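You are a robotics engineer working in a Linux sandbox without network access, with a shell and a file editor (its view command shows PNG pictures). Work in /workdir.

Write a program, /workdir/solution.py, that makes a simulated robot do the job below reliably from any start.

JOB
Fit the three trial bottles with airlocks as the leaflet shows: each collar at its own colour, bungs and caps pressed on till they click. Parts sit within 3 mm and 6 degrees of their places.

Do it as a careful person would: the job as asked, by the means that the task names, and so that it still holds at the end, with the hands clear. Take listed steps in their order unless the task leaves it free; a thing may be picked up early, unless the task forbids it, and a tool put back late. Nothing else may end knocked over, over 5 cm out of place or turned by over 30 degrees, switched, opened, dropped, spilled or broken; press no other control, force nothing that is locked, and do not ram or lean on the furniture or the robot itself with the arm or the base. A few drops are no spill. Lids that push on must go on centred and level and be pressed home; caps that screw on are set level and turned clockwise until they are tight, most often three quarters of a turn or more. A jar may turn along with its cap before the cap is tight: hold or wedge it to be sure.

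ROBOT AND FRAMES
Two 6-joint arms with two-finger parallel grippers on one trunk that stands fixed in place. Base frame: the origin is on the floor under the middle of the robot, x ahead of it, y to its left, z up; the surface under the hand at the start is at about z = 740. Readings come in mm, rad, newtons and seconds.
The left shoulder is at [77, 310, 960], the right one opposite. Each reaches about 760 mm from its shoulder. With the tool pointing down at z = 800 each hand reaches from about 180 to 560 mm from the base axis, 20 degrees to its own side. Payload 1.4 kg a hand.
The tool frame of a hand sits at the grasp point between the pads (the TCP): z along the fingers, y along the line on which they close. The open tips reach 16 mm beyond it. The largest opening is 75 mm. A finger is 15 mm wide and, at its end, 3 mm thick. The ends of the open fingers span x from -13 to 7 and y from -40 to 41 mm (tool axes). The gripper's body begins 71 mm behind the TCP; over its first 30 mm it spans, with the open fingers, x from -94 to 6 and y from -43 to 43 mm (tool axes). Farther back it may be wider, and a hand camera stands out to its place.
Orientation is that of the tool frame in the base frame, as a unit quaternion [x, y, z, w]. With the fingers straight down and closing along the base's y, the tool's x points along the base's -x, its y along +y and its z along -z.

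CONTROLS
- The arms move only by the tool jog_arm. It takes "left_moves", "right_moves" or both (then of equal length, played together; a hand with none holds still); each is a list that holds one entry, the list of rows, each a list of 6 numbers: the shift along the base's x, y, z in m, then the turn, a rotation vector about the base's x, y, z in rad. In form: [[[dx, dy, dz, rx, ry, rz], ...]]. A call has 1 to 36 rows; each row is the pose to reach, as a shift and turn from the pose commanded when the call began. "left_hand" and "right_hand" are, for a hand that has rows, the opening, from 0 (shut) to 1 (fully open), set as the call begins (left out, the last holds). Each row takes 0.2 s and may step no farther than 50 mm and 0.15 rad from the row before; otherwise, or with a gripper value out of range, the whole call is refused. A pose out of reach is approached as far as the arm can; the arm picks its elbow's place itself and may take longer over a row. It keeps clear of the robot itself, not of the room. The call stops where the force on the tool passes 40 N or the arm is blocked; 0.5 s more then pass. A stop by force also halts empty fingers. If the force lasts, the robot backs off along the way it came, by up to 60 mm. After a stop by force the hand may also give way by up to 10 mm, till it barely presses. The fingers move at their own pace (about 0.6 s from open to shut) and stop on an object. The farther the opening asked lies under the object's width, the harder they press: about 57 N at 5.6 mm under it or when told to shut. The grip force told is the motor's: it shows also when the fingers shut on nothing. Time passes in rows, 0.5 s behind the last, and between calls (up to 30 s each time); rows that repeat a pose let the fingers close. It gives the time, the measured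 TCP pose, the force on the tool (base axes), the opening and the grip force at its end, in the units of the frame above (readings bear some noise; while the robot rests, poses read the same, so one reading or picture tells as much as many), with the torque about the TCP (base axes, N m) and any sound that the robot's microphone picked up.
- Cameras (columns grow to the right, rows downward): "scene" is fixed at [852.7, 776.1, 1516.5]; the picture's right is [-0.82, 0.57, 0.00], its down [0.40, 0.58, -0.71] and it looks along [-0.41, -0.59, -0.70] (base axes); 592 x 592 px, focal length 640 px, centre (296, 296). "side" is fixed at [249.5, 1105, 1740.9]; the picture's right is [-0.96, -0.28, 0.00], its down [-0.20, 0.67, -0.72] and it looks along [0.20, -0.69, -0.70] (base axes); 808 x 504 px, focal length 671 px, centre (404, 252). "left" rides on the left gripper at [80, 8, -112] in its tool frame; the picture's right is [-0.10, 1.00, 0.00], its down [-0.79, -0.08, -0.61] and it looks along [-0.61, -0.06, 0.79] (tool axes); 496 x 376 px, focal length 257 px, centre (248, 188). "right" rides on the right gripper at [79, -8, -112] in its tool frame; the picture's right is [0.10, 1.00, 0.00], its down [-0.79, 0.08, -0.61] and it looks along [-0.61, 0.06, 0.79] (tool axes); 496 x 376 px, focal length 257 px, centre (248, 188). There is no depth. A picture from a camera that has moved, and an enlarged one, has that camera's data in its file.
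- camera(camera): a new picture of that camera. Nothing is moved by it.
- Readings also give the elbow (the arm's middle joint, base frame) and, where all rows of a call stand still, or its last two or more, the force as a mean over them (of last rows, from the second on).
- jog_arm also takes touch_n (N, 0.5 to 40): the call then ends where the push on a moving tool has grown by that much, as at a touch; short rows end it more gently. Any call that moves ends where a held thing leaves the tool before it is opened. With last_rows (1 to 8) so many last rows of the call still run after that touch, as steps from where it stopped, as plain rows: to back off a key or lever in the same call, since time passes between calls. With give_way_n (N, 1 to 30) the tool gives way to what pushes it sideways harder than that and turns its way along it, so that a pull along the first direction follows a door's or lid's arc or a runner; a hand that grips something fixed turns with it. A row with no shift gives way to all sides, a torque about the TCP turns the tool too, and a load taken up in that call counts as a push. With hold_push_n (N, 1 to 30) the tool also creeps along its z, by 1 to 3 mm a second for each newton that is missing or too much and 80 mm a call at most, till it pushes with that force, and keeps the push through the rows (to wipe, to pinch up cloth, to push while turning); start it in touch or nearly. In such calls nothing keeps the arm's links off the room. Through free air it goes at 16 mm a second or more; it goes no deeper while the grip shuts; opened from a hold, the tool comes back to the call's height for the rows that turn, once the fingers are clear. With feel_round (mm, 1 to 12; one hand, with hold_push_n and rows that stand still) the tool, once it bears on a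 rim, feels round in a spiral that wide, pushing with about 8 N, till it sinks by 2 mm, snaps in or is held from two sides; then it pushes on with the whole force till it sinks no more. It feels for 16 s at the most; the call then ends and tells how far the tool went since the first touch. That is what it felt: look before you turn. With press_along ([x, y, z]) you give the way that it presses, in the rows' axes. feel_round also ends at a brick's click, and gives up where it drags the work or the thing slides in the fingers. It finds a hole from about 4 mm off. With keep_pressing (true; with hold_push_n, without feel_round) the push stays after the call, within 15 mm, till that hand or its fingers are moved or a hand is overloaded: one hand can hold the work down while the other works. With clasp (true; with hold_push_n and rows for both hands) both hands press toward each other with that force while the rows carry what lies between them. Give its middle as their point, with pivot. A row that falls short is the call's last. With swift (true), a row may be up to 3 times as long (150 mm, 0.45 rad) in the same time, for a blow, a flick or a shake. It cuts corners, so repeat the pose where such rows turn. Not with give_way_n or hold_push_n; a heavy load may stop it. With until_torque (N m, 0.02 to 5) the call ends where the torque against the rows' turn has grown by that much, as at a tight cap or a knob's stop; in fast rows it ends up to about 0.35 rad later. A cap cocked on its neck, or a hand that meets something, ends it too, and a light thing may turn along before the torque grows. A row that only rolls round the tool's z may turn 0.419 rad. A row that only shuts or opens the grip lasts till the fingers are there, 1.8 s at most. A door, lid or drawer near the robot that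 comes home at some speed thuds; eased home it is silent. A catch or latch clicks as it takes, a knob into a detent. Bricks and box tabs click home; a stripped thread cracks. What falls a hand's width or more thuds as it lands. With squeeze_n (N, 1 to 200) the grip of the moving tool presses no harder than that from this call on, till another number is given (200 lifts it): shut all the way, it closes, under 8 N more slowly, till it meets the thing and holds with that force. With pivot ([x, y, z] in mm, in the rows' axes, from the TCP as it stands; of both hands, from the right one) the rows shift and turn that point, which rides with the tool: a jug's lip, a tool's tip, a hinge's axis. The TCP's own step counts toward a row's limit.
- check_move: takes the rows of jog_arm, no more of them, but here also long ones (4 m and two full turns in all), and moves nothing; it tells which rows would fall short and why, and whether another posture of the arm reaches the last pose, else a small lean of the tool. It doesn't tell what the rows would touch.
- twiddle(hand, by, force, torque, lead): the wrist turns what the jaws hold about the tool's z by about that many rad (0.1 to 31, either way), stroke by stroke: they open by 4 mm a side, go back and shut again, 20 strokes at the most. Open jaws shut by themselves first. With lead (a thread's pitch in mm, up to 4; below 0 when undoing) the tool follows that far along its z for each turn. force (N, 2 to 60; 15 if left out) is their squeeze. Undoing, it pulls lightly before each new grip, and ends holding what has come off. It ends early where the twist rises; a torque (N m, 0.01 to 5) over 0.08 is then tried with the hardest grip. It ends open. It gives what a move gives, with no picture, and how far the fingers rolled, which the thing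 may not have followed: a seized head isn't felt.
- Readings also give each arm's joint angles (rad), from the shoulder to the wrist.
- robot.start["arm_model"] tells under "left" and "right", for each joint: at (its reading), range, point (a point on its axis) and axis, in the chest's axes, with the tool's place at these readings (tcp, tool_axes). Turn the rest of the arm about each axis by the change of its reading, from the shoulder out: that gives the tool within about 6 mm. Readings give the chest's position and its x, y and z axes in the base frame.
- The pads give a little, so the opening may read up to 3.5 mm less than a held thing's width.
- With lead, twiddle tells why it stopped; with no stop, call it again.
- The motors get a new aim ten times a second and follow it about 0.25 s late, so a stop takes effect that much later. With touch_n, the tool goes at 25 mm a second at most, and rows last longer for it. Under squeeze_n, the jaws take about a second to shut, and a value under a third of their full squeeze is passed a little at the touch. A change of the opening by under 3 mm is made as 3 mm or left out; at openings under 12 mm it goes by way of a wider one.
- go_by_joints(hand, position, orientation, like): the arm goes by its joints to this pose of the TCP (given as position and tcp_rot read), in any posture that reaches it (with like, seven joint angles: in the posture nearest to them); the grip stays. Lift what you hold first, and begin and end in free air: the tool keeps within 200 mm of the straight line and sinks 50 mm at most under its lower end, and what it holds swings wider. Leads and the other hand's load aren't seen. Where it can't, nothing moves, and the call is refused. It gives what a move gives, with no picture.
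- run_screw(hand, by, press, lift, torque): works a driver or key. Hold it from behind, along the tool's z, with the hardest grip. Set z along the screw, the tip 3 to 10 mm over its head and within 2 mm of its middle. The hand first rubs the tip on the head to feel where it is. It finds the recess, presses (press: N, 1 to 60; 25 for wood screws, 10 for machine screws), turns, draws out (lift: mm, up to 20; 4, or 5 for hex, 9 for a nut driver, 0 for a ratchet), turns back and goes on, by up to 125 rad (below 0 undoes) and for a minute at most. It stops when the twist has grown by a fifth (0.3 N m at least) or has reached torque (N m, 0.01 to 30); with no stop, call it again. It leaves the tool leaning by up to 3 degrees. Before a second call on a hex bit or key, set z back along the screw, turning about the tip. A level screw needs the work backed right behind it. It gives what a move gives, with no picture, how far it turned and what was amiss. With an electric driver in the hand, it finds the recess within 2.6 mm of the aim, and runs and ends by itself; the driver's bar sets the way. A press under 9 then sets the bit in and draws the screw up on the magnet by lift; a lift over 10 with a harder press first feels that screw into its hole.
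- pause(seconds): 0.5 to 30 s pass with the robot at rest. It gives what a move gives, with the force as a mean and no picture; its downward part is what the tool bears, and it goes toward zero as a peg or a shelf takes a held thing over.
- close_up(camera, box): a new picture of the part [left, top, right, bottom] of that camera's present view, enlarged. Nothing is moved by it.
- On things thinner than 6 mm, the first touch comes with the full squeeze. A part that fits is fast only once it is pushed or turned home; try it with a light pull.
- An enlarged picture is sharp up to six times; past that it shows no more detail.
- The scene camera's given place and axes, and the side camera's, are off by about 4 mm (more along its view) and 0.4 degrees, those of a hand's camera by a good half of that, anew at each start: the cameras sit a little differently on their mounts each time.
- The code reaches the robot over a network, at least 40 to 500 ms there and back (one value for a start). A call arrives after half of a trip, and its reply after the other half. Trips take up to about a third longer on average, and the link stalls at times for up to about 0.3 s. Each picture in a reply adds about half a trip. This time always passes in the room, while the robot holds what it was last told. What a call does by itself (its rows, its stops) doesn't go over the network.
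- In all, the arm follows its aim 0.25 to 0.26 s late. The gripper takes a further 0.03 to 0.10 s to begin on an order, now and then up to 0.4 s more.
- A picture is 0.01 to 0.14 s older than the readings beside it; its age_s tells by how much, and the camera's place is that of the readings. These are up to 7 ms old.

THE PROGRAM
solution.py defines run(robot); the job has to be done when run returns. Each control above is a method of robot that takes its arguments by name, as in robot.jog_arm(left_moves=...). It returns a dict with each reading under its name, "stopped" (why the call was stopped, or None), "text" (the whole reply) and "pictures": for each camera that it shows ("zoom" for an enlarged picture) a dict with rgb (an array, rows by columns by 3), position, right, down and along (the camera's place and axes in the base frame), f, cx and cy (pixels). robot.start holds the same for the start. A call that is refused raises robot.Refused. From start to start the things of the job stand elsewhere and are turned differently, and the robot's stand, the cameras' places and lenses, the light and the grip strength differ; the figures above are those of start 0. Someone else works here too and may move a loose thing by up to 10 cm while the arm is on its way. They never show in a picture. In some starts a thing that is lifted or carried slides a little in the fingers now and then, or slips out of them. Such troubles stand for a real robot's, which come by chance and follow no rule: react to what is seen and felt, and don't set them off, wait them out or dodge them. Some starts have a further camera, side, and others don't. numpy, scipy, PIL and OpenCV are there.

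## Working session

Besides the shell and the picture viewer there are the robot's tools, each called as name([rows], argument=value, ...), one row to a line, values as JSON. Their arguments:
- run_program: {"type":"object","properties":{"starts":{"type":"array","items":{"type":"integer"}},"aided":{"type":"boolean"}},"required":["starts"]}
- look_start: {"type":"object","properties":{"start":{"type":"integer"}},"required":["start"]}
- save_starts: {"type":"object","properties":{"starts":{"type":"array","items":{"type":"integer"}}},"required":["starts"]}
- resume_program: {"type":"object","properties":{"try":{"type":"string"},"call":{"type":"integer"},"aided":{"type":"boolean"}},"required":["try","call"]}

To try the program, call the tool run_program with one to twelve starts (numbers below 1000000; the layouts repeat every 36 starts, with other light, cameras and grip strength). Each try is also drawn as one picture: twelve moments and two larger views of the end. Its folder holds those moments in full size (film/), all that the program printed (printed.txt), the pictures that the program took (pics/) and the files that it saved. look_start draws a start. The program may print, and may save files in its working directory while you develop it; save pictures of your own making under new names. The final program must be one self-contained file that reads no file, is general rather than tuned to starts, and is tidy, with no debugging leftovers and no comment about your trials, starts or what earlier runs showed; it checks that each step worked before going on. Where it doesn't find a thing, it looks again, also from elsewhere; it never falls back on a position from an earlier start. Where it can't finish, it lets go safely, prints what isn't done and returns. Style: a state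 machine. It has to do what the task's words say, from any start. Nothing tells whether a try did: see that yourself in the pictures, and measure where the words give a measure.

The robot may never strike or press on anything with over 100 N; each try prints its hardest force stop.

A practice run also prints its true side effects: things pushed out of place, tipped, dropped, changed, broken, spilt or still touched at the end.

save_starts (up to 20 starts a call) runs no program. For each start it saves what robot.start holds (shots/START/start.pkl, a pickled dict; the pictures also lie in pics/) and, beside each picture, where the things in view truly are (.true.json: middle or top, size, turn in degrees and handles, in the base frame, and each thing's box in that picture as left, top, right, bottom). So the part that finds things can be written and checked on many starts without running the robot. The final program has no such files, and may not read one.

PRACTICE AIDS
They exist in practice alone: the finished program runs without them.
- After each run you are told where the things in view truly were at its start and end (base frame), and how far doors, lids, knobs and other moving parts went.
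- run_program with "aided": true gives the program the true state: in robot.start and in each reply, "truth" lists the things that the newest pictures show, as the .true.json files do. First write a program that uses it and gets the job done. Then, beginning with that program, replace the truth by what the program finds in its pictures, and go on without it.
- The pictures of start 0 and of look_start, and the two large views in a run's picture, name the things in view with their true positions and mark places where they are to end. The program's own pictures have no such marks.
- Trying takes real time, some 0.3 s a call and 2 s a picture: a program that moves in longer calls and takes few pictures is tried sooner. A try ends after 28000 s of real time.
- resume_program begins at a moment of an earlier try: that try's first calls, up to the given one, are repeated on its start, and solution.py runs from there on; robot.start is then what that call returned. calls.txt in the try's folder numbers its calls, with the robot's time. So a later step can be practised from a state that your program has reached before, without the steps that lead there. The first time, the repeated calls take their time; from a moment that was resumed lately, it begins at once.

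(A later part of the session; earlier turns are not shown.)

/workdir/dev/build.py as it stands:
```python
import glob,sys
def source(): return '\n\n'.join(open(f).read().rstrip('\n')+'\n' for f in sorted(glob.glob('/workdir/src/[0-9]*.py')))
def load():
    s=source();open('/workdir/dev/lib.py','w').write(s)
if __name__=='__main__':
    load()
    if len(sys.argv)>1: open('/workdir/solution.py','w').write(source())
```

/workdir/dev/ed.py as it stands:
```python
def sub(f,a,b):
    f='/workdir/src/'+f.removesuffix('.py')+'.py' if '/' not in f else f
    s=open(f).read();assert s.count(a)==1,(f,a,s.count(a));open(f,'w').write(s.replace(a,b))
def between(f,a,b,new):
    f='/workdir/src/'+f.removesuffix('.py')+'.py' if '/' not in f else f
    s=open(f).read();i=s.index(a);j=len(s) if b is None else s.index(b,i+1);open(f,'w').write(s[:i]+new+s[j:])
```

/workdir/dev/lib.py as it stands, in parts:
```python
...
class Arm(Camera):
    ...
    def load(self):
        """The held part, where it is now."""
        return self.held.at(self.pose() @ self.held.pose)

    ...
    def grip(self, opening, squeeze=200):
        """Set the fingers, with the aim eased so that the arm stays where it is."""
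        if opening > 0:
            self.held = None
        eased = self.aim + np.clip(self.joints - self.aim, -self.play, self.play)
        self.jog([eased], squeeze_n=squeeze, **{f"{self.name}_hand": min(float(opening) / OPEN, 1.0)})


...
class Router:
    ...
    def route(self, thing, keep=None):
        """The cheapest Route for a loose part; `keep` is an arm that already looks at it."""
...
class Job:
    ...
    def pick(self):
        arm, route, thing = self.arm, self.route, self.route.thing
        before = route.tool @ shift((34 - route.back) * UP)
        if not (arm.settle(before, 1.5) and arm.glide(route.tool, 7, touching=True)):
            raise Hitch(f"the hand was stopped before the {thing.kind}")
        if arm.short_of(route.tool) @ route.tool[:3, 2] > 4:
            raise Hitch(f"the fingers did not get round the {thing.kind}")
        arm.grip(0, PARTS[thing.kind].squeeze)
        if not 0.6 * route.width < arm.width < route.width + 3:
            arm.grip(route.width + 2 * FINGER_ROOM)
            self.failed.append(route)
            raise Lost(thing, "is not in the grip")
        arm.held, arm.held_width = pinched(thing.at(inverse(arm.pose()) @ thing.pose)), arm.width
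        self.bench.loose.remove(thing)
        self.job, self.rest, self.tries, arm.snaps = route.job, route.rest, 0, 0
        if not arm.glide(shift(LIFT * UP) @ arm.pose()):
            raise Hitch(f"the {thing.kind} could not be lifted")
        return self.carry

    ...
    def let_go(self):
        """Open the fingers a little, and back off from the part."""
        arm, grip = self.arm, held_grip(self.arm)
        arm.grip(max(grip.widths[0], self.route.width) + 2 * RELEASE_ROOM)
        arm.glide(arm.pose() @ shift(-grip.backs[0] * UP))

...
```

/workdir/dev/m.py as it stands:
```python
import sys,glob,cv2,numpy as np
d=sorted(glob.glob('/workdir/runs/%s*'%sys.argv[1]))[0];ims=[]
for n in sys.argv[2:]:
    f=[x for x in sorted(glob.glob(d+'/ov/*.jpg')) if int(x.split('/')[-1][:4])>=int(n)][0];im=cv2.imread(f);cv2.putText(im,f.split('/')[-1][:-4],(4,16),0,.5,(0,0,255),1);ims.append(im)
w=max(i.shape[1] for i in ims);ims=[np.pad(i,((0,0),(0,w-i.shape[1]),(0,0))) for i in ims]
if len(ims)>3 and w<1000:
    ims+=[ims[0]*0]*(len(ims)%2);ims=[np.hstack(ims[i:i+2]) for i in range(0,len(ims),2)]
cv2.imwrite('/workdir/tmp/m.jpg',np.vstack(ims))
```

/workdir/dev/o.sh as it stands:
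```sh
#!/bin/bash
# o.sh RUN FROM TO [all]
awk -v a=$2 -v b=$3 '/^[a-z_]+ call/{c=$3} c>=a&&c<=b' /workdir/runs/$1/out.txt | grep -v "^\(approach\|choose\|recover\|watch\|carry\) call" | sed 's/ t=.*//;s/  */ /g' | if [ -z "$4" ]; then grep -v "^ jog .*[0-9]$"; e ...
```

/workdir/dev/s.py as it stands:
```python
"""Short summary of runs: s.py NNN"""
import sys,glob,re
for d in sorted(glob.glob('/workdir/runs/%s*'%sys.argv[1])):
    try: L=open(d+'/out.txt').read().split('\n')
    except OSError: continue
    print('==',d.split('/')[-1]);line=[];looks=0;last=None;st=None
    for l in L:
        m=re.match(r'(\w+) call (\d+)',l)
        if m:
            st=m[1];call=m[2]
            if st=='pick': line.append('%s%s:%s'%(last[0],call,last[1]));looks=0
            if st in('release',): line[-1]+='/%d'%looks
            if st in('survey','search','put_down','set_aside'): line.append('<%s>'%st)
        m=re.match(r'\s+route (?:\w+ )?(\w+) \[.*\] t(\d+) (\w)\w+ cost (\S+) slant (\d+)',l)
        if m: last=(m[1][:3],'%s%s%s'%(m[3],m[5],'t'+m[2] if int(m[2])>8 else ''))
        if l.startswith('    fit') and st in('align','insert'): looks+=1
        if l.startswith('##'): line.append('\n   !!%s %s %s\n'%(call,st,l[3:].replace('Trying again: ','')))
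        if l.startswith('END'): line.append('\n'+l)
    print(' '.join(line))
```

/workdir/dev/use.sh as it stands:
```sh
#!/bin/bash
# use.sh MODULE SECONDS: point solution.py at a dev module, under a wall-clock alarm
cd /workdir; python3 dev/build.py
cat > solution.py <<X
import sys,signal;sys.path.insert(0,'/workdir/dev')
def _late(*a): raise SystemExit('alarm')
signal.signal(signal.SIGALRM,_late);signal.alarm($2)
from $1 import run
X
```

```bash
cd /workdir/dev; python3 s.py 040; cat ../solution.py
```

```text
== 040_start46
<survey> bot82:l23/4 bot110:l23/4 bot136:l35/4 col162:l0/4 col187:l0/5 col217:l23/6 bun250:l11/4 bun285:l11/3 bun319:l44t65/4 bod355:l23/4 bod388:r35/12 bod451:l45/10 bel500:l11/4 bel531:l23/3 bel557:r45 <put_down> bel575:l23 
   !!575 pick the bell is not in the grip.
 <search> bel594:l45/3 cap624:l11t17/3 cap660:l11/6 cap708:l35/5 
END fitted 18 hitches 0 real=1482 cpu=288
== 040_start47
<survey> bot82:l23/4 bot108:l35/4 bot135:l89t92 <put_down> bot152:l65t92/4 col180:l0/4 col206:l11/4 col232:l23/4 bun258:l11/3 bun292:l11/4 bun328:l23/4 bod365:l23/4 bod394:r35/5 bod431:l35/5 bel468:l35/4 bel499:r35/5 bel537:r45/4 cap574:l11/4 cap616:l35/3 cap652:l35/5 
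END fitted 18 hitches 0 real=1335 cpu=237
== 040_start49
<survey> bot81:l11/9 bot130:l105t89 <put_down> bot146:l54t92/4 bot172:l118t90 <put_down> bot192:l54t93/5 col223:l0/4 col247:l0/4 col275:l23/5 bun308:l0/3 bun340:l11/4 bun377:l77t61 <put_down> bun395:l23t62/3 bod429:l23/4 bod464:r23/7 bod510:r35/4 bel542:r53t88/3 bel574:r105t88 <put_down> bel588:r78t89/4 bel626:l89t88 <put_down> bel641:l53t88/3 cap675:l11/3 cap714:l23/4 cap756:r35/3 
END fitted 18 hitches 0 real=1646 cpu=387
== 040_start50
<survey> bot84:l11/5 bot113:l23/4 bot139:l118t89 <put_down> bot159:l64t90/4 col185:l11/4 col213:l11/4 col239:l23/4 bun265:l11/6 bun312:l11/8 bun375:l45t62/5 bod417:l11/5 bod452:l23/4 bod483:l35/5 bel521:l35/4 bel550:r65t87/3 bel581:r23 <put_down> bel598:l23/4 cap633:l23/4 cap677:l23/3 cap714:l23/3 
END fitted 18 hitches 0 real=1379 cpu=307
== 040_start51
<survey> bot81:l11/5 bot112:l23/4 bot139:l23/3 col162:l0/4 col188:l11/5 col217:l23/4 bun247:l0/3 bun279:l11/4 bun317:l23/4 bod359:r35/4 bod392:r35/9 bod443:l45t88/4 bel480:l11/3 bel507:r112t88 <put_down> bel524:r54t90/3 bel553:r117t87 
   !!559 carry the bell sits badly in the grip.
 <set_aside> <put_down> bel575:r78t88/4 cap608:r36t25/4 cap647:l23/3 cap685:l35/3 
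END fitted 18 hitches 0 real=1533 cpu=379
== 040_start52
<survey> bot80:l11/4 bot106:l23/4 bot132:l105t89 <put_down> bot148:l54t91/5 col177:l0/4 col200:l0/4 col226:l11/5 bun254:l11/3 bun291:l0/3 bun328:l11/7 bod376:r11/5 bod412:l89t88 <put_down> bod433:l53t91/4 bod468:r105t90 <put_down> bod486:l64t88/3 bel515:l11/5 bel553:r23/4 bel586:l89t88 <put_down> bel601:l54t90/3 cap636:r11/4 cap676:l35t29/3 cap722:l23/4 
END fitted 18 hitches 0 real=1558 cpu=347
import sys,signal;sys.path.insert(0,'/workdir/dev')
def _late(*a): raise SystemExit('alarm')
signal.signal(signal.SIGALRM,_late);signal.alarm(3300)
from drive import run
```

```bash
cd /workdir/dev; ./o.sh 040_start46 388 498 | cut -c1-140; ./o.sh 040_start46 552 596 | cut -c1-170; python3 m.py 040_start46 575 594
```

```text
pick call 388
 regard 395 body d [-1.4 0.1 -0.1 -0.8 -0.5 0.6]
align call 398
 fit 401 v3 body m0.35/1400 bung m0.50/2538 rel [-8.7 -9.3 41.2] 2.4deg base [2.7 0.5 0. ] ERR [ 0.5 -0.6 1.5] tilt 2
 fit 405 v3 body m0.35/1369 bung m0.56/2501 rel [ 1.4 1. 30.9] 0.2deg base [-0.6 -0.2 -0.2] ERR [ 0.5 -1.2 1.2] tilt 1
 fit 409 v3 body m0.32/1374 bung m0.54/2488 rel [ 1.4 -0.3 26.7] 0.6deg base [-0. 0.3 0.7] ERR [ 0.5 -0.6 1. ] tilt 1
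insert call 409
 fit 412 v2 body m0.31/987 bung m0.49/1603 rel [ 0.6 -0.8 15.1] 0.4deg base [-1. -0.2 0.4] ERR [-0.3 -0.7 -0.6] tilt 1
 regard 415 body d [-2.6 -0.4 2.7 -0. -5.2 0. ]
 fit 415 v2 body m0.32/954 bung m0.47/1559 rel [2.6 2.4 5.5] 5.7deg base [ 0.3 -0.4 -0.2] ERR [ 2.7 3.5 -1.2] tilt 2
align call 417
 fit 420 v3 body m0.35/1349 bung m0.55/2508 rel [ 0.6 0.4 32. ] 2.7deg base [-0.5 0. -0.8] ERR [0.6 0.5 0.3] tilt 2
 fit 424 v3 body m0.38/1388 bung m0.50/2445 rel [ 0.1 -0.1 22. ] 1.9deg base [ 0.7 -0.4 1.8] ERR [ 0. 0.9 -0.7] tilt 2
 fit 428 v3 body m0.37/1384 bung m0.53/2480 rel [ 1. -1.4 26.6] 0.7deg base [ 0.2 0.2 -0.3] ERR [-0.1 0.6 -0.1] tilt 1
 fit 432 v3 body m0.36/1381 bung m0.54/2498 rel [-0.6 -0.3 27.6] 0.1deg base [-0.1 0.1 -0.1] ERR [ 0.3 0.8 -0.1] tilt 0
insert call 432
 fit 435 v2 body m0.35/997 bung m0.48/1600 rel [-0.2 0.3 16.1] 0.4deg base [-0.8 -0.3 -0.4] ERR [-0.2 0.3 -0.6] tilt 0
 fit 438 v2 body m0.30/961 bung m0.48/1578 rel [0.1 0. 9.3] 0.6deg base [ 0.1 -0.3 -0.6] ERR [ 0.1 0.2 -0.4] tilt 0
 fit 441 v2 body m0.35/871 bung m0.42/1483 rel [-0.2 0.4 0.4] 0.6deg base [ 0.4 -0.8 0.3] ERR [-0.1 0.6 -1.3] tilt 0
release call 441
check call 443
 fit 446 v3 body m0.40/1534 bung m0.46/2211 rel [ 0.5 -0. -0.7] 0.4deg base [-0.1 -0.2 1. ] ERR [ 0.5 0.1 -0.4] tilt 0
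 route body [ 491.9 -196.4 771.4] t0 left cost 5.6 slant 45 tilt 45 back 58 trim [0. 0. 0.] -> ('body', 'green')
 fit 451 v2 body m0.36/1437 d [ 5.9 -3.2 1.6 0.3 -0.1 0.9]
 route body [ 491.9 -196.4 771.5] t0 left cost 7.1 slant 45 tilt 45 back 67 trim [-5.9 3.2 -1.5] -> ('body', 'green')
pick call 451
 regard 457 body d [ 1.7 -0.6 -2.9 -0.5 9.7 0.6]
align call 460
 fit 462 v2 body m0.39/1067 bung m0.44/1167 rel [ 1.3 -1.2 45.4] 3.6deg base [0.9 0.6 0.4]
 fit 465 v2 body m0.36/1056 bung m0.46/1542 rel [ 2. 0.6 30.5] 0.6deg base [-1.2 -0.2 0. ]
 fit 468 v2 body m0.37/1060 bung m0.48/1564 rel [ 0.1 0.3 28.7] 0.5deg base [-0.1 0.2 0.1]
insert call 468
 fit 471 v2 body m0.35/979 bung m0.41/1622 rel [ 0. 0.4 12.5] 0.9deg base [0.4 0.6 0.5]
 fit 474 v2 body m0.36/985 bung m0.31/1607 rel [-2. -0.4 13.8] 6.1deg base [ 6.3 0.7 -0.7]
align call 476
 fit 478 v2 body m0.42/1057 bung m0.27/1592 rel [-5.2 1.5 23.7] 1.5deg base [ 0.3 -1.7 0.1]
 fit 481 v2 body m0.37/1054 bung m0.46/1563 rel [ 0.7 -0.1 25.3] 2.7deg base [-6.5 0.6 -0.4]
 fit 484 v2 body m0.40/1047 bung m0.48/1548 rel [ 0.1 -0.2 28.6] 0.5deg base [-1.2 0.6 0.6]
insert call 484
 fit 487 v2 body m0.41/971 bung m0.50/1616 rel [-0. -0.3 11.7] 1.0deg base [0.3 0.7 0. ]
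 regard 490 body d [-2.1 -0.7 4.9 -0.5 -1.2 0.6]
 fit 490 v2 body m0.37/887 bung m0.40/1503 rel [ 0.2 -0.5 1. ] 3.1deg base [0. 0.1 0.5]
release call 490
check call 492
 fit 495 v3 body m0.36/1627 bung m0.45/1861 rel [-0.3 -0.1 0.1] 0.6deg base [ 0.2 1.8 -0. ]
 route bell [440.2 9.8 762.6] t0 left cost 3.8 slant 11 tilt 12 back 44 trim [0. 0. 0.] -> ('bell', 'red')
 fit 500 v2 bell m0.78/371 d [-0. 0.3 1.7 0.1 0.1 0.3]
 route bell [440.2 9.8 762.6] t0 left cost 3.9 slant 11 tilt 11 back 44 trim [ 0. -0.3 -1.7] -> ('bell', 'red')
 route bell [ 663.6 -110.7 752.7] t0 right cost 16.9 slant 45 tilt 44 back 58 trim [0. 0. 0.] -> [ 0. 0. 1. 482.8 -19.1 762.8]
 fit 557 v2 bell m0.84/289 d [ 0.2 0.1 -1.8 0.5 0.2 -0.1]
 route bell [ 663.6 -110.7 752.8] t0 right cost 17.1 slant 45 tilt 45 back 58 trim [-0.2 -0.1 1.8] -> [ 0. 0. 1. 482.8 -19.1 762.8]
pick call 557
 regard 564 bell d [-0.4 -0.3 -0.8 -0.1 0. 0.1]
put_down call 566
 route bell [482.8 -19.1 762.6] t0 left cost 4.7 slant 23 tilt 23 back 45 trim [0. 0. 0.] -> ('bell', 'green')
 fit 575 v2 bell m0.72/389 d [ 0.1 0.6 2.5 0.3 0.6 -0.2]
 route bell [482.8 -19.1 762.6] t0 left cost 4.9 slant 23 tilt 23 back 45 trim [-0.1 -0.6 -2.5] -> ('bell', 'green')
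pick call 575
## Trying again: the bell is not in the grip.
search call 582
 found 6 bell [486 -20 763] t0 0.61
 route bell [485.6 -20.5 762.6] t0 left cost 10.0 slant 45 tilt 44 back 48 trim [0. 0. 0.] -> ('bell', 'green')
 fit 594 v2 bell m0.73/383 d [-0.9 4.6 2.7 -0.1 -0.7 8.9]
 route bell [485.6 -20.5 762.6] t0 left cost 10.4 slant 45 tilt 45 back 48 trim [ 0.9 -4.6 -2.7] -> ('bell', 'green')
pick call 594
```

View /workdir/tmp/m.jpg

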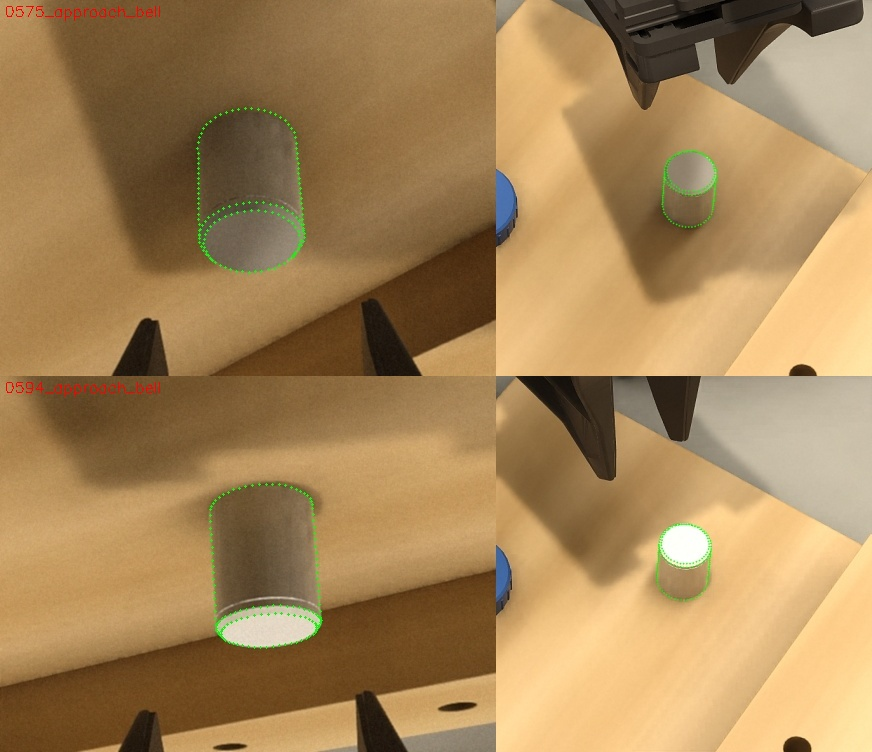

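```bash
cd /workdir/dev; sed -n '574,584p' ../runs/040_start46/calls.txt; python3 - <<'E'
import pickle,numpy as np,glob
np.set_printoptions(precision=2,suppress=True,linewidth=200)
for d in sorted(glob.glob('/workdir/runs/040*')):
    T={int(l.split()[0]):float(l.split()[1]) for l in open(d+'/calls.txt') if l[0].isdigit()}
    R={}
    for n,st,fn,an,q0,a0,path,q1 in pickle.load(open(d+'/jogs.pkl','rb')):
        if fn=='grip': R.setdefault(st,[]).append((round(T[n]-T[n-1],1),round(float(abs(path[-1]-a0).max()*57.3),2)))
        if d.endswith('46') and 574<n<584: print(n,st,fn,(path[-1]-a0)*57.3,(path[-1]-q1)*57.3)
    for k in('pick','release'): print(d[-2:],k,sorted(R[k]))
E
```

```text
574 1022.2 s close_up
575 1022.5 s close_up
576 1025.8 s jog_arm
577 1026.8 s jog_arm
578 1027.9 s jog_arm
579 1029.5 s jog_arm
580 1030.4 s jog_arm
581 1031.2 s jog_arm
582 1033.8 s jog_arm
583 1038.6 s jog_arm
584 1038.8 s close_up
576 pick go [-0.17  5.61 -3.61 -2.29  0.84  0.13] [-0.12  0.2   0.34 -0.78  0.51 -0.17]
577 pick go [-0.02 -0.33  0.43  0.08  0.04  0.12] [-0.11 -0.08  0.46 -0.44  0.55 -0.09]
578 pick go [-0.01  0.08  0.18  0.92  0.07 -0.15] [-0.08  0.12 -0.25  0.65  0.36 -0.24]
579 pick go [-0.1   2.4  -1.8  -1.77 -0.96 -0.25] [-0.06  0.46 -0.49 -0.31 -0.36 -0.41]
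580 pick grip [ 0.05 -0.23  0.09  0.31  0.36  0.41] [-0.05  0.21 -0.32  0.11 -0.1  -0.05]
581 pick grip [ 0.05 -0.21  0.09 -0.11  0.1   0.05] [ 0.02  0.03 -0.1  -0.05  0.05  0.02]
582 recover go [-0.02 -3.82 -3.05  7.33 -0.04 -0.02] [ 0.03 -0.43 -0.08  0.63 -0.07 -0.07]
583 search go [-33.07 -57.49  33.83  26.01 -35.2  100.16] [-0.04 -0.3   0.12  0.36 -0.8   0.7 ]
46 pick [(0.8, 0.21), (0.8, 0.57), (0.8, 0.64), (0.9, 0.39), (0.9, 0.41), (0.9, 0.53), (0.9, 0.58), (1.0, 0.43), (1.1, 0.33), (1.3, 0.29), (1.3, 0.31), (1.3, 0.37), (1.3, 0.41), (1.3, 0.46), (1.3, 0.47), (1.3, 0.48), (1.3, 0.48), (1.3, 0.49), (1.3, 0.52), (1.3, 0.59), (1.4, 0.53)]
46 release [(1.6, 0.57), (1.8, 0.49), (2.0, 0.44), (2.0, 0.57), (2.2, 0.49), (2.2, 0.54), (2.3, 0.57), (2.4, 0.39), (2.4, 0.52), (2.6, 0.56), (2.7, 0.48), (2.8, 0.59), (3.3, 0.32), (3.3, 0.59), (3.5, 0.45), (3.5, 0.48), (3.5, 0.54), (3.5, 0.57)]
47 pick [(0.9, 0.32), (0.9, 0.35), (0.9, 0.66), (0.9, 0.69), (1.2, 0.63), (1.3, 0.52), (1.3, 0.6), (1.3, 0.62), (1.3, 0.63), (1.3, 0.65), (1.4, 0.37), (1.4, 0.44), (1.4, 0.54), (1.4, 0.56), (1.4, 0.63), (1.4, 0.67), (1.4, 0.69), (1.4, 0.71), (1.7, 0.54)]
47 release [(1.5, 0.63), (1.6, 0.71), (1.8, 0.64), (1.9, 0.52), (2.2, 0.48), (2.2, 0.6), (2.4, 0.55), (2.4, 0.67), (2.4, 0.69), (2.5, 0.19), (2.6, 0.52), (2.6, 0.53), (2.7, 0.54), (2.7, 0.68), (3.0, 0.69), (3.1, 0.54), (4.2, 0.48), (4.5, 0.52)]
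49 pick [(0.8, 0.43), (0.8, 0.58), (0.8, 0.61), (0.8, 0.64), (0.9, 0.57), (0.9, 0.65), (1.0, 0.58), (1.2, 0.55), (1.3, 0.29), (1.3, 0.36), (1.3, 0.48), (1.3, 0.48), (1.3, 0.54), (1.3, 0.58), (1.3, 0.58), (1.3, 0.58), (1.3, 0.59), (1.3, 0.59), (1.3, 0.59), (1.3, 0.61), (1.3, 0.64), (1.3, 0.65), (1.3, 0.66)]
49 release [(1.6, 0.63), (1.7, 0.59), (2.0, 0.49), (2.0, 0.59), (2.0, 0.6), (2.1, 0.59), (2.3, 0.59), (2.4, 0.48), (2.5, 0.36), (2.7, 0.41), (2.9, 0.55), (2.9, 0.59), (3.1, 0.59), (3.3, 0.5), (3.3, 0.59), (3.4, 0.52), (3.5, 0.61), (4.5, 0.61)]
50 pick [(0.7, 0.56), (0.8, 0.42), (0.8, 0.56), (0.8, 0.57), (0.8, 0.61), (0.9, 0.44), (1.2, 0.5), (1.2, 0.52), (1.2, 0.53), (1.2, 0.57), (1.3, 0.31), (1.3, 0.38), (1.3, 0.4), (1.3, 0.41), (1.3, 0.44), (1.3, 0.58), (1.3, 0.68), (1.4, 0.42), (1.4, 0.51), (1.4, 0.54)]
50 release [(1.4, 0.49), (1.7, 0.58), (1.8, 0.5), (1.9, 0.53), (1.9, 0.54), (1.9, 0.56), (1.9, 0.56), (1.9, 0.59), (2.2, 0.5), (2.2, 0.55), (2.2, 0.58), (2.3, 0.56), (2.4, 0.6), (2.8, 0.52), (2.8, 0.61), (3.0, 0.65), (3.5, 0.6), (6.4, 0.47)]
51 pick [(0.8, 0.4), (0.9, 0.53), (1.0, 0.5), (1.0, 0.55), (1.1, 0.43), (1.2, 0.62), (1.3, 0.34), (1.3, 0.55), (1.3, 0.59), (1.3, 0.63), (1.4, 0.19), (1.4, 0.42), (1.4, 0.47), (1.4, 0.49), (1.4, 0.5), (1.4, 0.53), (1.4, 0.56), (1.4, 0.6), (1.4, 0.64), (1.5, 0.56)]
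51 release [(1.5, 0.35), (1.9, 0.28), (2.0, 0.45), (2.0, 0.52), (2.1, 0.44), (2.2, 0.53), (2.3, 0.41), (2.3, 0.44), (2.3, 0.54), (2.4, 0.52), (2.5, 0.38), (2.5, 0.62), (2.6, 0.38), (2.8, 0.52), (3.1, 0.5), (3.3, 0.41), (3.3, 0.5), (3.5, 0.59)]
52 pick [(0.8, 0.49), (0.8, 0.54), (0.9, 0.31), (0.9, 0.58), (0.9, 0.68), (1.3, 0.36), (1.3, 0.39), (1.3, 0.4), (1.3, 0.47), (1.3, 0.48), (1.3, 0.49), (1.3, 0.5), (1.3, 0.51), (1.3, 0.53), (1.3, 0.57), (1.3, 0.58), (1.3, 0.67), (1.3, 0.69), (1.3, 0.7), (1.3, 0.72), (1.4, 0.45), (1.5, 0.5)]
52 release [(1.5, 0.48), (1.8, 0.58), (1.9, 0.5), (1.9, 0.58), (2.1, 0.53), (2.1, 0.63), (2.2, 0.53), (2.3, 0.53), (2.3, 0.63), (2.4, 0.38), (2.5, 0.54), (2.6, 0.54), (2.6, 0.69), (2.9, 0.4), (3.0, 0.66), (3.2, 0.68), (3.3, 0.62), (3.9, 0.66)]
```

```bash
cd /workdir/dev; cat > e.py <<'E'
from ed import *
sub('40_robot','''        """Set the fingers, with the aim eased so that the arm stays where it is."""
        if opening > 0:
            self.held = None
        eased = self.aim + np.clip(self.joints - self.aim, -self.play, self.play)
        self.jog([eased], squeeze_n=squeeze, **{f"{self.name}_hand": min(float(opening) / OPEN, 1.0)})
''','''        """Set the fingers, in a still row, which waits for them."""
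        if opening > 0:
            self.held = None
        self.jog([self.aim], squeeze_n=squeeze, **{f"{self.name}_hand": min(float(opening) / OPEN, 1.0)})

    def ease(self):
        """Stop leaning on what the tool touches, so that the arm stays where it is when the grip changes."""
        self.jog([self.aim + np.clip(self.joints - self.aim, -self.play, self.play)])
''')
sub('80_job','''        arm.grip(0, PARTS[thing.kind].squeeze)
''','''        arm.ease()
        arm.grip(0, PARTS[thing.kind].squeeze)
''')
sub('80_job','''        arm.grip(max(grip.widths[0], self.route.width) + 2 * RELEASE_ROOM)
''','''        arm.ease()
        arm.grip(max(grip.widths[0], self.route.width) + 2 * RELEASE_ROOM)
''')
E
python3 e.py; grep -n "\.grip(" ../src/*.py; echo '{"verbose":["insert","press","pick","release"]}' > ../tmp/cfg.json; ./use.sh drive 3300
```

```text
../src/80_job.py:100:            arm.grip(route.width + 2 * FINGER_ROOM)
../src/80_job.py:120:        arm.grip(0, PARTS[thing.kind].squeeze)
../src/80_job.py:122:            arm.grip(route.width + 2 * FINGER_ROOM)
../src/80_job.py:221:        arm.grip(max(grip.widths[0], self.route.width) + 2 * RELEASE_ROOM)
../src/80_job.py:267:        arm.grip(PRESS_OPENING)
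../src/80_job.py:306:            self.arm.grip(self.route.width + 2 * FINGER_ROOM)
```

run_program(starts=[53,54,55,56,58,59,62,71], aided=true)

```text
start 53: the program ran to its end; ended at 1303 s after 750 calls; force stops 1, the hardest at 40 N; side effects: none; picture: runs/041_start53/film.png
truly, at the start (base frame, mm): trial bottle stand middle [584.0, 118.0, 755.0], turned 107.0 degrees; amber bottle middle [594.0, 478.0, 800.0], turned -92.0 degrees; red collar middle [479.0, 393.0, 755.0], turned 80.0 degrees; airlock body middle [498.0, -273.0, 781.0], turned -120.0 degrees; airlock bell middle [507.0, -142.0, 763.0], turned 74.0 degrees; amber bottle middle [592.0, 396.0, 800.0], turned -92.0 degrees; yellow collar middle [504.0, 318.0, 755.0], turned -92.0 degrees; airlock body middle [420.0, -161.0, 781.0], turned -76.0 degrees; airlock bell middle [355.0, -121.0, 753.0], turned 150.0 degrees; amber bottle middle [589.0, 314.0, 800.0], turned -92.0 degrees; green collar middle [426.0, 518.0, 755.0], turned -17.0 degrees; airlock body middle [359.0, -191.0, 771.0], turned 93.0 degrees; airlock bell middle [517.0, -41.0, 750.0], turned -8.0 degrees; bung middle [407.0, 451.0, 762.0], turned 149.0 degrees; airlock cap middle [379.0, -66.0, 752.0], turned -55.0 degrees; bung middle [338.0, 420.0, 752.0], turned -21.0 degrees
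truly, at the end (base frame, mm): trial bottle stand middle [585.0, 118.0, 755.0], turned 107.0 degrees; amber bottle middle [606.0, 36.0, 800.0], turned -104.0 degrees; red collar middle [607.0, 36.0, 835.0], turned 21.0 degrees; airlock body middle [607.0, 36.0, 872.0], turned -86.0 degrees; airlock bell middle [581.0, 116.0, 882.0], turned 90.0 degrees; amber bottle middle [581.0, 116.0, 800.0], turned -164.0 degrees; yellow collar middle [581.0, 116.0, 835.0], turned 170.0 degrees; airlock body middle [581.0, 116.0, 872.0], turned -43.0 degrees; airlock bell middle [557.0, 196.0, 882.0], turned -162.0 degrees; amber bottle middle [557.0, 196.0, 800.0], turned -103.0 degrees; green collar middle [558.0, 196.0, 835.0], turned -60.0 degrees; airlock body middle [557.0, 196.0, 872.0], turned 141.0 degrees; airlock bell middle [606.0, 37.0, 882.0], turned -108.0 degrees; bung middle [557.0, 196.0, 850.0], turned 111.0 degrees; airlock cap middle [557.0, 196.0, 901.0], turned -21.0 degrees; bung middle [606.0, 36.0, 850.0], turned -103.0 degrees

start 54: the program ran to its end; ended at 1736 s after 819 calls; force stops 0; side effects: none; picture: runs/041_start54/film.png
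truly, at the start (base frame, mm): trial bottle stand middle [508.0, 168.0, 755.0], turned -86.0 degrees; amber bottle middle [572.0, 558.0, 790.0], turned -162.0 degrees; red collar middle [377.0, 448.0, 755.0], turned -88.0 degrees; airlock body middle [502.0, 13.0, 770.0], turned 124.0 degrees; airlock bell middle [244.0, 1.0, 753.0], turned 153.0 degrees; amber bottle middle [492.0, 432.0, 800.0], turned 9.0 degrees; yellow collar middle [412.0, 386.0, 755.0], turned 100.0 degrees; airlock body middle [313.0, -6.0, 781.0], turned -120.0 degrees; airlock bell middle [548.0, -86.0, 753.0], turned 64.0 degrees; amber bottle middle [605.0, 351.0, 765.0], turned 86.0 degrees; green collar middle [373.0, 561.0, 755.0], turned 103.0 degrees; airlock body middle [573.0, -161.0, 771.0], turned 136.0 degrees; airlock bell middle [268.0, -206.0, 750.0], turned -78.0 degrees; bung middle [297.0, 500.0, 762.0], turned 134.0 degrees; airlock cap middle [338.0, -86.0, 755.0], turned -30.0 degrees; bung middle [297.0, 445.0, 762.0], turned -88.0 degrees
truly, at the end (base frame, mm): trial bottle stand middle [508.0, 168.0, 755.0], turned -86.0 degrees; amber bottle middle [508.0, 253.0, 800.0], turned 156.0 degrees; red collar middle [508.0, 253.0, 835.0], turned -130.0 degrees; airlock body middle [513.0, 169.0, 872.0], turned 31.0 degrees; airlock bell middle [518.0, 84.0, 882.0], turned -98.0 degrees; amber bottle middle [513.0, 169.0, 800.0], turned -17.0 degrees; yellow collar middle [514.0, 169.0, 835.0], turned 73.0 degrees; airlock body middle [508.0, 252.0, 872.0], turned -88.0 degrees; airlock bell middle [512.0, 170.0, 882.0], turned 51.0 degrees; amber bottle middle [518.0, 84.0, 800.0], turned -16.0 degrees; green collar middle [519.0, 84.0, 835.0], turned 32.0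 degrees; airlock body middle [518.0, 84.0, 872.0], turned -176.0 degrees; airlock bell middle [509.0, 253.0, 882.0], turned 130.0 degrees; bung middle [513.0, 169.0, 850.0], turned 84.0 degrees; airlock cap middle [513.0, 169.0, 901.0], turned 19.0 degrees; bung middle [518.0, 84.0, 850.0], turned 169.0 degrees
Trying again: the bung is not where it was.

start 55: the program ran to its end; ended at 1212 s after 632 calls; force stops 0; side effects: none; picture: runs/041_start55/film.png
truly, at the start (base frame, mm): trial bottle stand middle [415.0, 107.0, 755.0], turned 162.0 degrees; amber bottle middle [553.0, 435.0, 800.0], turned -81.0 degrees; red collar middle [424.0, 352.0, 755.0], turned -141.0 degrees; airlock body middle [636.0, -163.0, 756.0], turned 136.0 degrees; airlock bell middle [421.0, -68.0, 763.0], turned -117.0 degrees; amber bottle middle [503.0, 351.0, 800.0], turned -88.0 degrees; yellow collar middle [418.0, 268.0, 755.0], turned 38.0 degrees; airlock body middle [332.0, -100.0, 781.0], turned 120.0 degrees; airlock bell middle [577.0, -154.0, 753.0], turned 12.0 degrees; amber bottle middle [502.0, 273.0, 800.0], turned -100.0 degrees; green collar middle [410.0, 434.0, 755.0], turned 141.0 degrees; airlock body middle [572.0, -294.0, 756.0], turned -128.0 degrees; airlock bell middle [378.0, -139.0, 763.0], turned -4.0 degrees; bung middle [344.0, 559.0, 753.0], turned 74.0 degrees; airlock cap middle [258.0, -141.0, 745.0], turned 133.0 degrees; bung middle [247.0, 406.0, 752.0], turned -65.0 degrees
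truly, at the end (base frame, mm): trial bottle stand middle [415.0, 107.0, 755.0], turned 162.0 degrees; amber bottle middle [495.0, 78.0, 800.0], turned -131.0 degrees; red collar middle [494.0, 78.0, 835.0], turned -173.0 degrees; airlock body middle [636.0, -163.0, 756.0], turned 136.0 degrees; airlock bell middle [421.0, -68.0, 763.0], turned -117.0 degrees; amber bottle middle [414.0, 104.0, 800.0], turned -121.0 degrees; yellow collar middle [414.0, 104.0, 835.0], turned 111.0 degrees; airlock body middle [332.0, -100.0, 781.0], turned 120.0 degrees; airlock bell middle [577.0, -154.0, 753.0], turned 12.0 degrees; amber bottle middle [335.0, 129.0, 800.0], turned -134.0 degrees; green collar middle [335.0, 128.0, 835.0], turned 124.0 degrees; airlock body middle [572.0, -294.0, 756.0], turned -128.0 degrees; airlock bell middle [378.0, -139.0, 763.0], turned -4.0 degrees; bung middle [344.0, 559.0, 753.0], turned 74.0 degrees; airlock cap middle [258.0, -141.0, 745.0], turned 133.0 degrees; bung middle [414.0, 104.0, 850.0], turned -174.0 degrees
Trying again: no bung is in reach.
Trying again: no bung is in reach.
Trying again: no bung is in reach.
Trying again: no bung is in reach.
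Trying again: no bung is in reach.
Trying again: no bung is in reach.
Trying again: no bung is in reach.
Trying again: no bung is in reach.
Trying again: no bung is in reach.
Not done: the bung at the red label.
Not done: the body at the red label.
Not done: the body at the yellow label.
Not done: the body at the green label.
Not done: the bell at the red label.
Not done: the bell at the yellow label.
Not done: the bell at the green label.
Not done: the cap at the red label.
Not done: the cap at the yellow label.
Not done: the cap at the green label.

start 56: the program ran to its end; ended at 1312 s after 748 calls; force stops 0; side effects: none; picture: runs/041_start56/film.png
truly, at the start (base frame, mm): trial bottle stand middle [375.0, 130.0, 755.0], turned 167.0 degrees; amber bottle middle [536.0, 495.0, 800.0], turned 23.0 degrees; red collar middle [415.0, 401.0, 755.0], turned -91.0 degrees; airlock body middle [543.0, -38.0, 771.0], turned -156.0 degrees; airlock bell middle [582.0, -161.0, 753.0], turned -49.0 degrees; amber bottle middle [510.0, 404.0, 800.0], turned -138.0 degrees; yellow collar middle [388.0, 277.0, 754.0], turned -78.0 degrees; airlock body middle [260.0, -295.0, 771.0], turned 28.0 degrees; airlock bell middle [404.0, -243.0, 763.0], turned -2.0 degrees; amber bottle middle [510.0, 288.0, 800.0], turned 114.0 degrees; green collar middle [363.0, 500.0, 755.0], turned 169.0 degrees; airlock body middle [485.0, -37.0, 771.0], turned -98.0 degrees; airlock bell middle [330.0, -77.0, 763.0], turned 115.0 degrees; bung middle [240.0, 509.0, 752.0], turned -94.0 degrees; airlock cap middle [254.0, -129.0, 745.0], turned 129.0 degrees; bung middle [269.0, 409.0, 752.0], turned 54.0 degrees
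truly, at the end (base frame, mm): trial bottle stand middle [375.0, 130.0, 755.0], turned 167.0 degrees; amber bottle middle [293.0, 145.0, 800.0], turned 11.0 degrees; red collar middle [456.0, 108.0, 835.0], turned -45.0 degrees; airlock body middle [293.0, 146.0, 872.0], turned -125.0 degrees; airlock bell middle [293.0, 146.0, 882.0], turned -2.0 degrees; amber bottle middle [456.0, 108.0, 800.0], turned 178.0 degrees; yellow collar middle [374.0, 127.0, 835.0], turned -39.0 degrees; airlock body middle [374.0, 127.0, 872.0], turned 13.0 degrees; airlock bell middle [456.0, 108.0, 882.0], turned 33.0 degrees; amber bottle middle [374.0, 127.0, 800.0], turned 84.0 degrees; green collar middle [295.0, 146.0, 835.0], turned 156.0 degrees; airlock body middle [456.0, 108.0, 872.0], turned -82.0 degrees; airlock bell middle [374.0, 128.0, 882.0], turned 147.0 degrees; bung middle [293.0, 145.0, 850.0], turned -152.0 degrees; airlock cap middle [293.0, 146.0, 901.0], turned 99.0 degrees; bung middle [374.0, 127.0, 850.0], turned 40.0 degrees
Trying again: the fingers did not get round the cap.

start 58: the program ran to its end; ended at 1207 s after 754 calls; force stops 0; side effects: none; picture: runs/041_start58/film.png
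truly, at the start (base frame, mm): trial bottle stand middle [522.0, 112.0, 755.0], turned 13.0 degrees; amber bottle middle [550.0, 505.0, 800.0], turned -2.0 degrees; red collar middle [506.0, 392.0, 755.0], turned -93.0 degrees; airlock body middle [654.0, -287.0, 771.0], turned -177.0 degrees; airlock bell middle [576.0, -178.0, 763.0], turned -46.0 degrees; amber bottle middle [591.0, 388.0, 800.0], turned -93.0 degrees; yellow collar middle [482.0, 302.0, 755.0], turned -105.0 degrees; airlock body middle [406.0, -242.0, 771.0], turned -19.0 degrees; airlock bell middle [346.0, -202.0, 753.0], turned -141.0 degrees; amber bottle middle [624.0, 279.0, 800.0], turned 80.0 degrees; green collar middle [463.0, 523.0, 752.0], turned -169.0 degrees; airlock body middle [561.0, -232.0, 781.0], turned -45.0 degrees; airlock bell middle [463.0, -268.0, 753.0], turned -134.0 degrees; bung middle [335.0, 419.0, 752.0], turned -148.0 degrees; airlock cap middle [411.0, -51.0, 753.0], turned -1.0 degrees; bung middle [427.0, 397.0, 762.0], turned -93.0 degrees
truly, at the end (base frame, mm): trial bottle stand middle [522.0, 112.0, 755.0], turned 13.0 degrees; amber bottle middle [439.0, 97.0, 800.0], turned -51.0 degrees; red collar middle [439.0, 97.0, 835.0], turned -143.0 degrees; airlock body middle [522.0, 115.0, 872.0], turned -136.0 degrees; airlock bell middle [604.0, 133.0, 882.0], turned -21.0 degrees; amber bottle middle [522.0, 115.0, 800.0], turned -124.0 degrees; yellow collar middle [523.0, 114.0, 835.0], turned -123.0 degrees; airlock body middle [440.0, 97.0, 872.0], turned 6.0 degrees; airlock bell middle [439.0, 98.0, 882.0], turned -121.0 degrees; amber bottle middle [604.0, 133.0, 800.0], turned 79.0 degrees; green collar middle [605.0, 133.0, 835.0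], turned 89.0 degrees; airlock body middle [604.0, 133.0, 872.0], turned -34.0 degrees; airlock bell middle [522.0, 115.0, 882.0], turned -94.0 degrees; bung middle [604.0, 133.0, 850.0], turned 147.0 degrees; airlock cap middle [440.0, 97.0, 901.0], turned -2.0 degrees; bung middle [439.0, 97.0, 850.0], turned -142.0 degrees

start 59: the program ran to its end; ended at 1387 s after 749 calls; force stops 0; side effects: none; picture: runs/041_start59/film.png
truly, at the start (base frame, mm): trial bottle stand middle [448.0, 159.0, 755.0], turned -18.0 degrees; amber bottle middle [517.0, 556.0, 800.0], turned -9.0 degrees; red collar middle [452.0, 459.0, 755.0], turned 30.0 degrees; airlock body middle [597.0, -90.0, 771.0], turned 35.0 degrees; airlock bell middle [307.0, -85.0, 753.0], turned -166.0 degrees; amber bottle middle [534.0, 463.0, 800.0], turned 103.0 degrees; yellow collar middle [453.0, 365.0, 755.0], turned -90.0 degrees; airlock body middle [491.0, -34.0, 781.0], turned -151.0 degrees; airlock bell middle [607.0, -26.0, 753.0], turned 35.0 degrees; amber bottle middle [574.0, 381.0, 800.0], turned -67.0 degrees; green collar middle [453.0, 525.0, 755.0], turned -90.0 degrees; airlock body middle [599.0, -225.0, 771.0], turned -43.0 degrees; airlock bell middle [311.0, -203.0, 750.0], turned 85.0 degrees; bung middle [305.0, 571.0, 752.0], turned 117.0 degrees; airlock cap middle [429.0, -43.0, 755.0], turned -114.0 degrees; bung middle [288.0, 480.0, 752.0], turned -54.0 degrees
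truly, at the end (base frame, mm): trial bottle stand middle [448.0, 159.0, 755.0], turned -18.0 degrees; amber bottle middle [529.0, 136.0, 800.0], turned -56.0 degrees; red collar middle [369.0, 189.0, 835.0], turned -19.0 degrees; airlock body middle [449.0, 163.0, 872.0], turned 62.0 degrees; airlock bell middle [370.0, 187.0, 882.0], turned -140.0 degrees; amber bottle middle [450.0, 163.0, 800.0], turned 70.0 degrees; yellow collar middle [449.0, 163.0, 835.0], turned -31.0 degrees; airlock body middle [529.0, 136.0, 872.0], turned -139.0 degrees; airlock bell middle [529.0, 136.0, 882.0], turned 33.0 degrees; amber bottle middle [370.0, 188.0, 800.0], turned -100.0 degrees; green collar middle [529.0, 136.0, 835.0], turned -138.0 degrees; airlock body middle [370.0, 188.0, 872.0], turned 14.0 degrees; airlock bell middle [449.0, 162.0, 882.0], turned -156.0 degrees; bung middle [450.0, 163.0, 850.0], turned 56.0 degrees; airlock cap middle [370.0, 188.0, 901.0], turned -177.0 degrees; bung middle [529.0, 136.0, 850.0], turned -145.0 degrees
Trying again: the bell is not where it was.

start 62: the program ran to its end; ended at 1375 s after 750 calls; force stops 0; side effects: none; picture: runs/041_start62/film.png
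truly, at the start (base frame, mm): trial bottle stand middle [402.0, 113.0, 755.0], turned -172.0 degrees; amber bottle middle [516.0, 451.0, 800.0], turned -164.0 degrees; red collar middle [383.0, 369.0, 755.0], turned -103.0 degrees; airlock body middle [586.0, -99.0, 755.0], turned -94.0 degrees; airlock bell middle [445.0, -210.0, 763.0], turned -57.0 degrees; amber bottle middle [537.0, 341.0, 790.0], turned 156.0 degrees; yellow collar middle [365.0, 291.0, 755.0], turned -103.0 degrees; airlock body middle [592.0, -165.0, 756.0], turned -84.0 degrees; airlock bell middle [395.0, -223.0, 763.0], turned 28.0 degrees; amber bottle middle [449.0, 328.0, 800.0], turned 38.0 degrees; green collar middle [411.0, 488.0, 755.0], turned 163.0 degrees; airlock body middle [247.0, -73.0, 771.0], turned -123.0 degrees; airlock bell middle [329.0, -34.0, 750.0], turned -173.0 degrees; bung middle [332.0, 496.0, 762.0], turned 126.0 degrees; airlock cap middle [278.0, -135.0, 752.0], turned -165.0 degrees; bung middle [291.0, 418.0, 762.0], turned 75.0 degrees
truly, at the end (base frame, mm): trial bottle stand middle [402.0, 113.0, 755.0], turned -172.0 degrees; amber bottle middle [402.0, 109.0, 800.0], turned 144.0 degrees; red collar middle [486.0, 120.0, 835.0], turned -126.0 degrees; airlock body middle [319.0, 99.0, 872.0], turned -96.0 degrees; airlock bell middle [402.0, 111.0, 882.0], turned -1.0 degrees; amber bottle middle [485.0, 120.0, 800.0], turned 135.0 degrees; yellow collar middle [402.0, 108.0, 835.0], turned 129.0 degrees; airlock body middle [485.0, 121.0, 872.0], turned -119.0 degrees; airlock bell middle [319.0, 99.0, 882.0], turned 65.0 degrees; amber bottle middle [319.0, 98.0, 800.0], turned 0.0 degrees; green collar middle [318.0, 97.0, 835.0],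 turned 28.0 degrees; airlock body middle [402.0, 110.0, 872.0], turned -84.0 degrees; airlock bell middle [485.0, 122.0, 882.0], turned -111.0 degrees; bung middle [319.0, 98.0, 850.0], turned 60.0 degrees; airlock cap middle [402.0, 110.0, 901.0], turned -27.0 degrees; bung middle [402.0, 109.0, 850.0], turned -23.0 degrees

start 71: the program ran to its end; ended at 1485 s after 756 calls; force stops 0; side effects: none; picture: runs/041_start71/film.png
truly, at the start (base frame, mm): trial bottle stand middle [360.0, 199.0, 755.0], turned 166.0 degrees; amber bottle middle [557.0, 531.0, 766.0], turned 82.0 degrees; red collar middle [331.0, 498.0, 755.0], turned -102.0 degrees; airlock body middle [539.0, 7.0, 755.0], turned -102.0 degrees; airlock bell middle [353.0, 5.0, 763.0], turned -90.0 degrees; amber bottle middle [414.0, 480.0, 800.0], turned -102.0 degrees; yellow collar middle [314.0, 420.0, 755.0], turned -102.0 degrees; airlock body middle [504.0, -89.0, 771.0], turned 89.0 degrees; airlock bell middle [512.0, -162.0, 750.0], turned -93.0 degrees; amber bottle middle [469.0, 370.0, 793.0], turned -91.0 degrees; green collar middle [414.0, 574.0, 755.0], turned 81.0 degrees; airlock body middle [284.0, 21.0, 781.0], turned 23.0 degrees; airlock bell middle [374.0, -165.0, 763.0], turned 53.0 degrees; bung middle [223.0, 616.0, 752.0], turned -137.0 degrees; airlock cap middle [190.0, -6.0, 745.0], turned 133.0 degrees; bung middle [229.0, 549.0, 762.0], turned -46.0 degrees
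truly, at the end (base frame, mm): trial bottle stand middle [360.0, 199.0, 755.0], turned 166.0 degrees; amber bottle middle [441.0, 176.0, 800.0], turned 17.0 degrees; red collar middle [442.0, 176.0, 835.0], turned 154.0 degrees; airlock body middle [277.0, 216.0, 872.0], turned -131.0 degrees; airlock bell middle [357.0, 194.0, 882.0], turned -59.0 degrees; amber bottle middle [358.0, 195.0, 800.0], turned -138.0 degrees; yellow collar middle [359.0, 195.0, 835.0], turned -147.0 degrees; airlock body middle [441.0, 176.0, 872.0], turned 121.0 degrees; airlock bell middle [276.0, 215.0, 882.0], turned -25.0 degrees; amber bottle middle [277.0, 216.0, 800.0], turned -123.0 degrees; green collar middle [278.0, 215.0, 835.0], turned 22.0 degrees; airlock body middle [358.0, 195.0, 872.0], turned 40.0 degrees; airlock bell middle [441.0, 177.0, 882.0], turned 98.0 degrees; bung middle [358.0, 195.0, 850.0], turned 133.0 degrees; airlock cap middle [441.0, 176.0, 901.0], turned -123.0 degrees; bung middle [277.0, 216.0, 850.0], turned -134.0 degrees
Trying again: the bottle is not where it was.
Trying again: the bottle slipped out of the grip.
```

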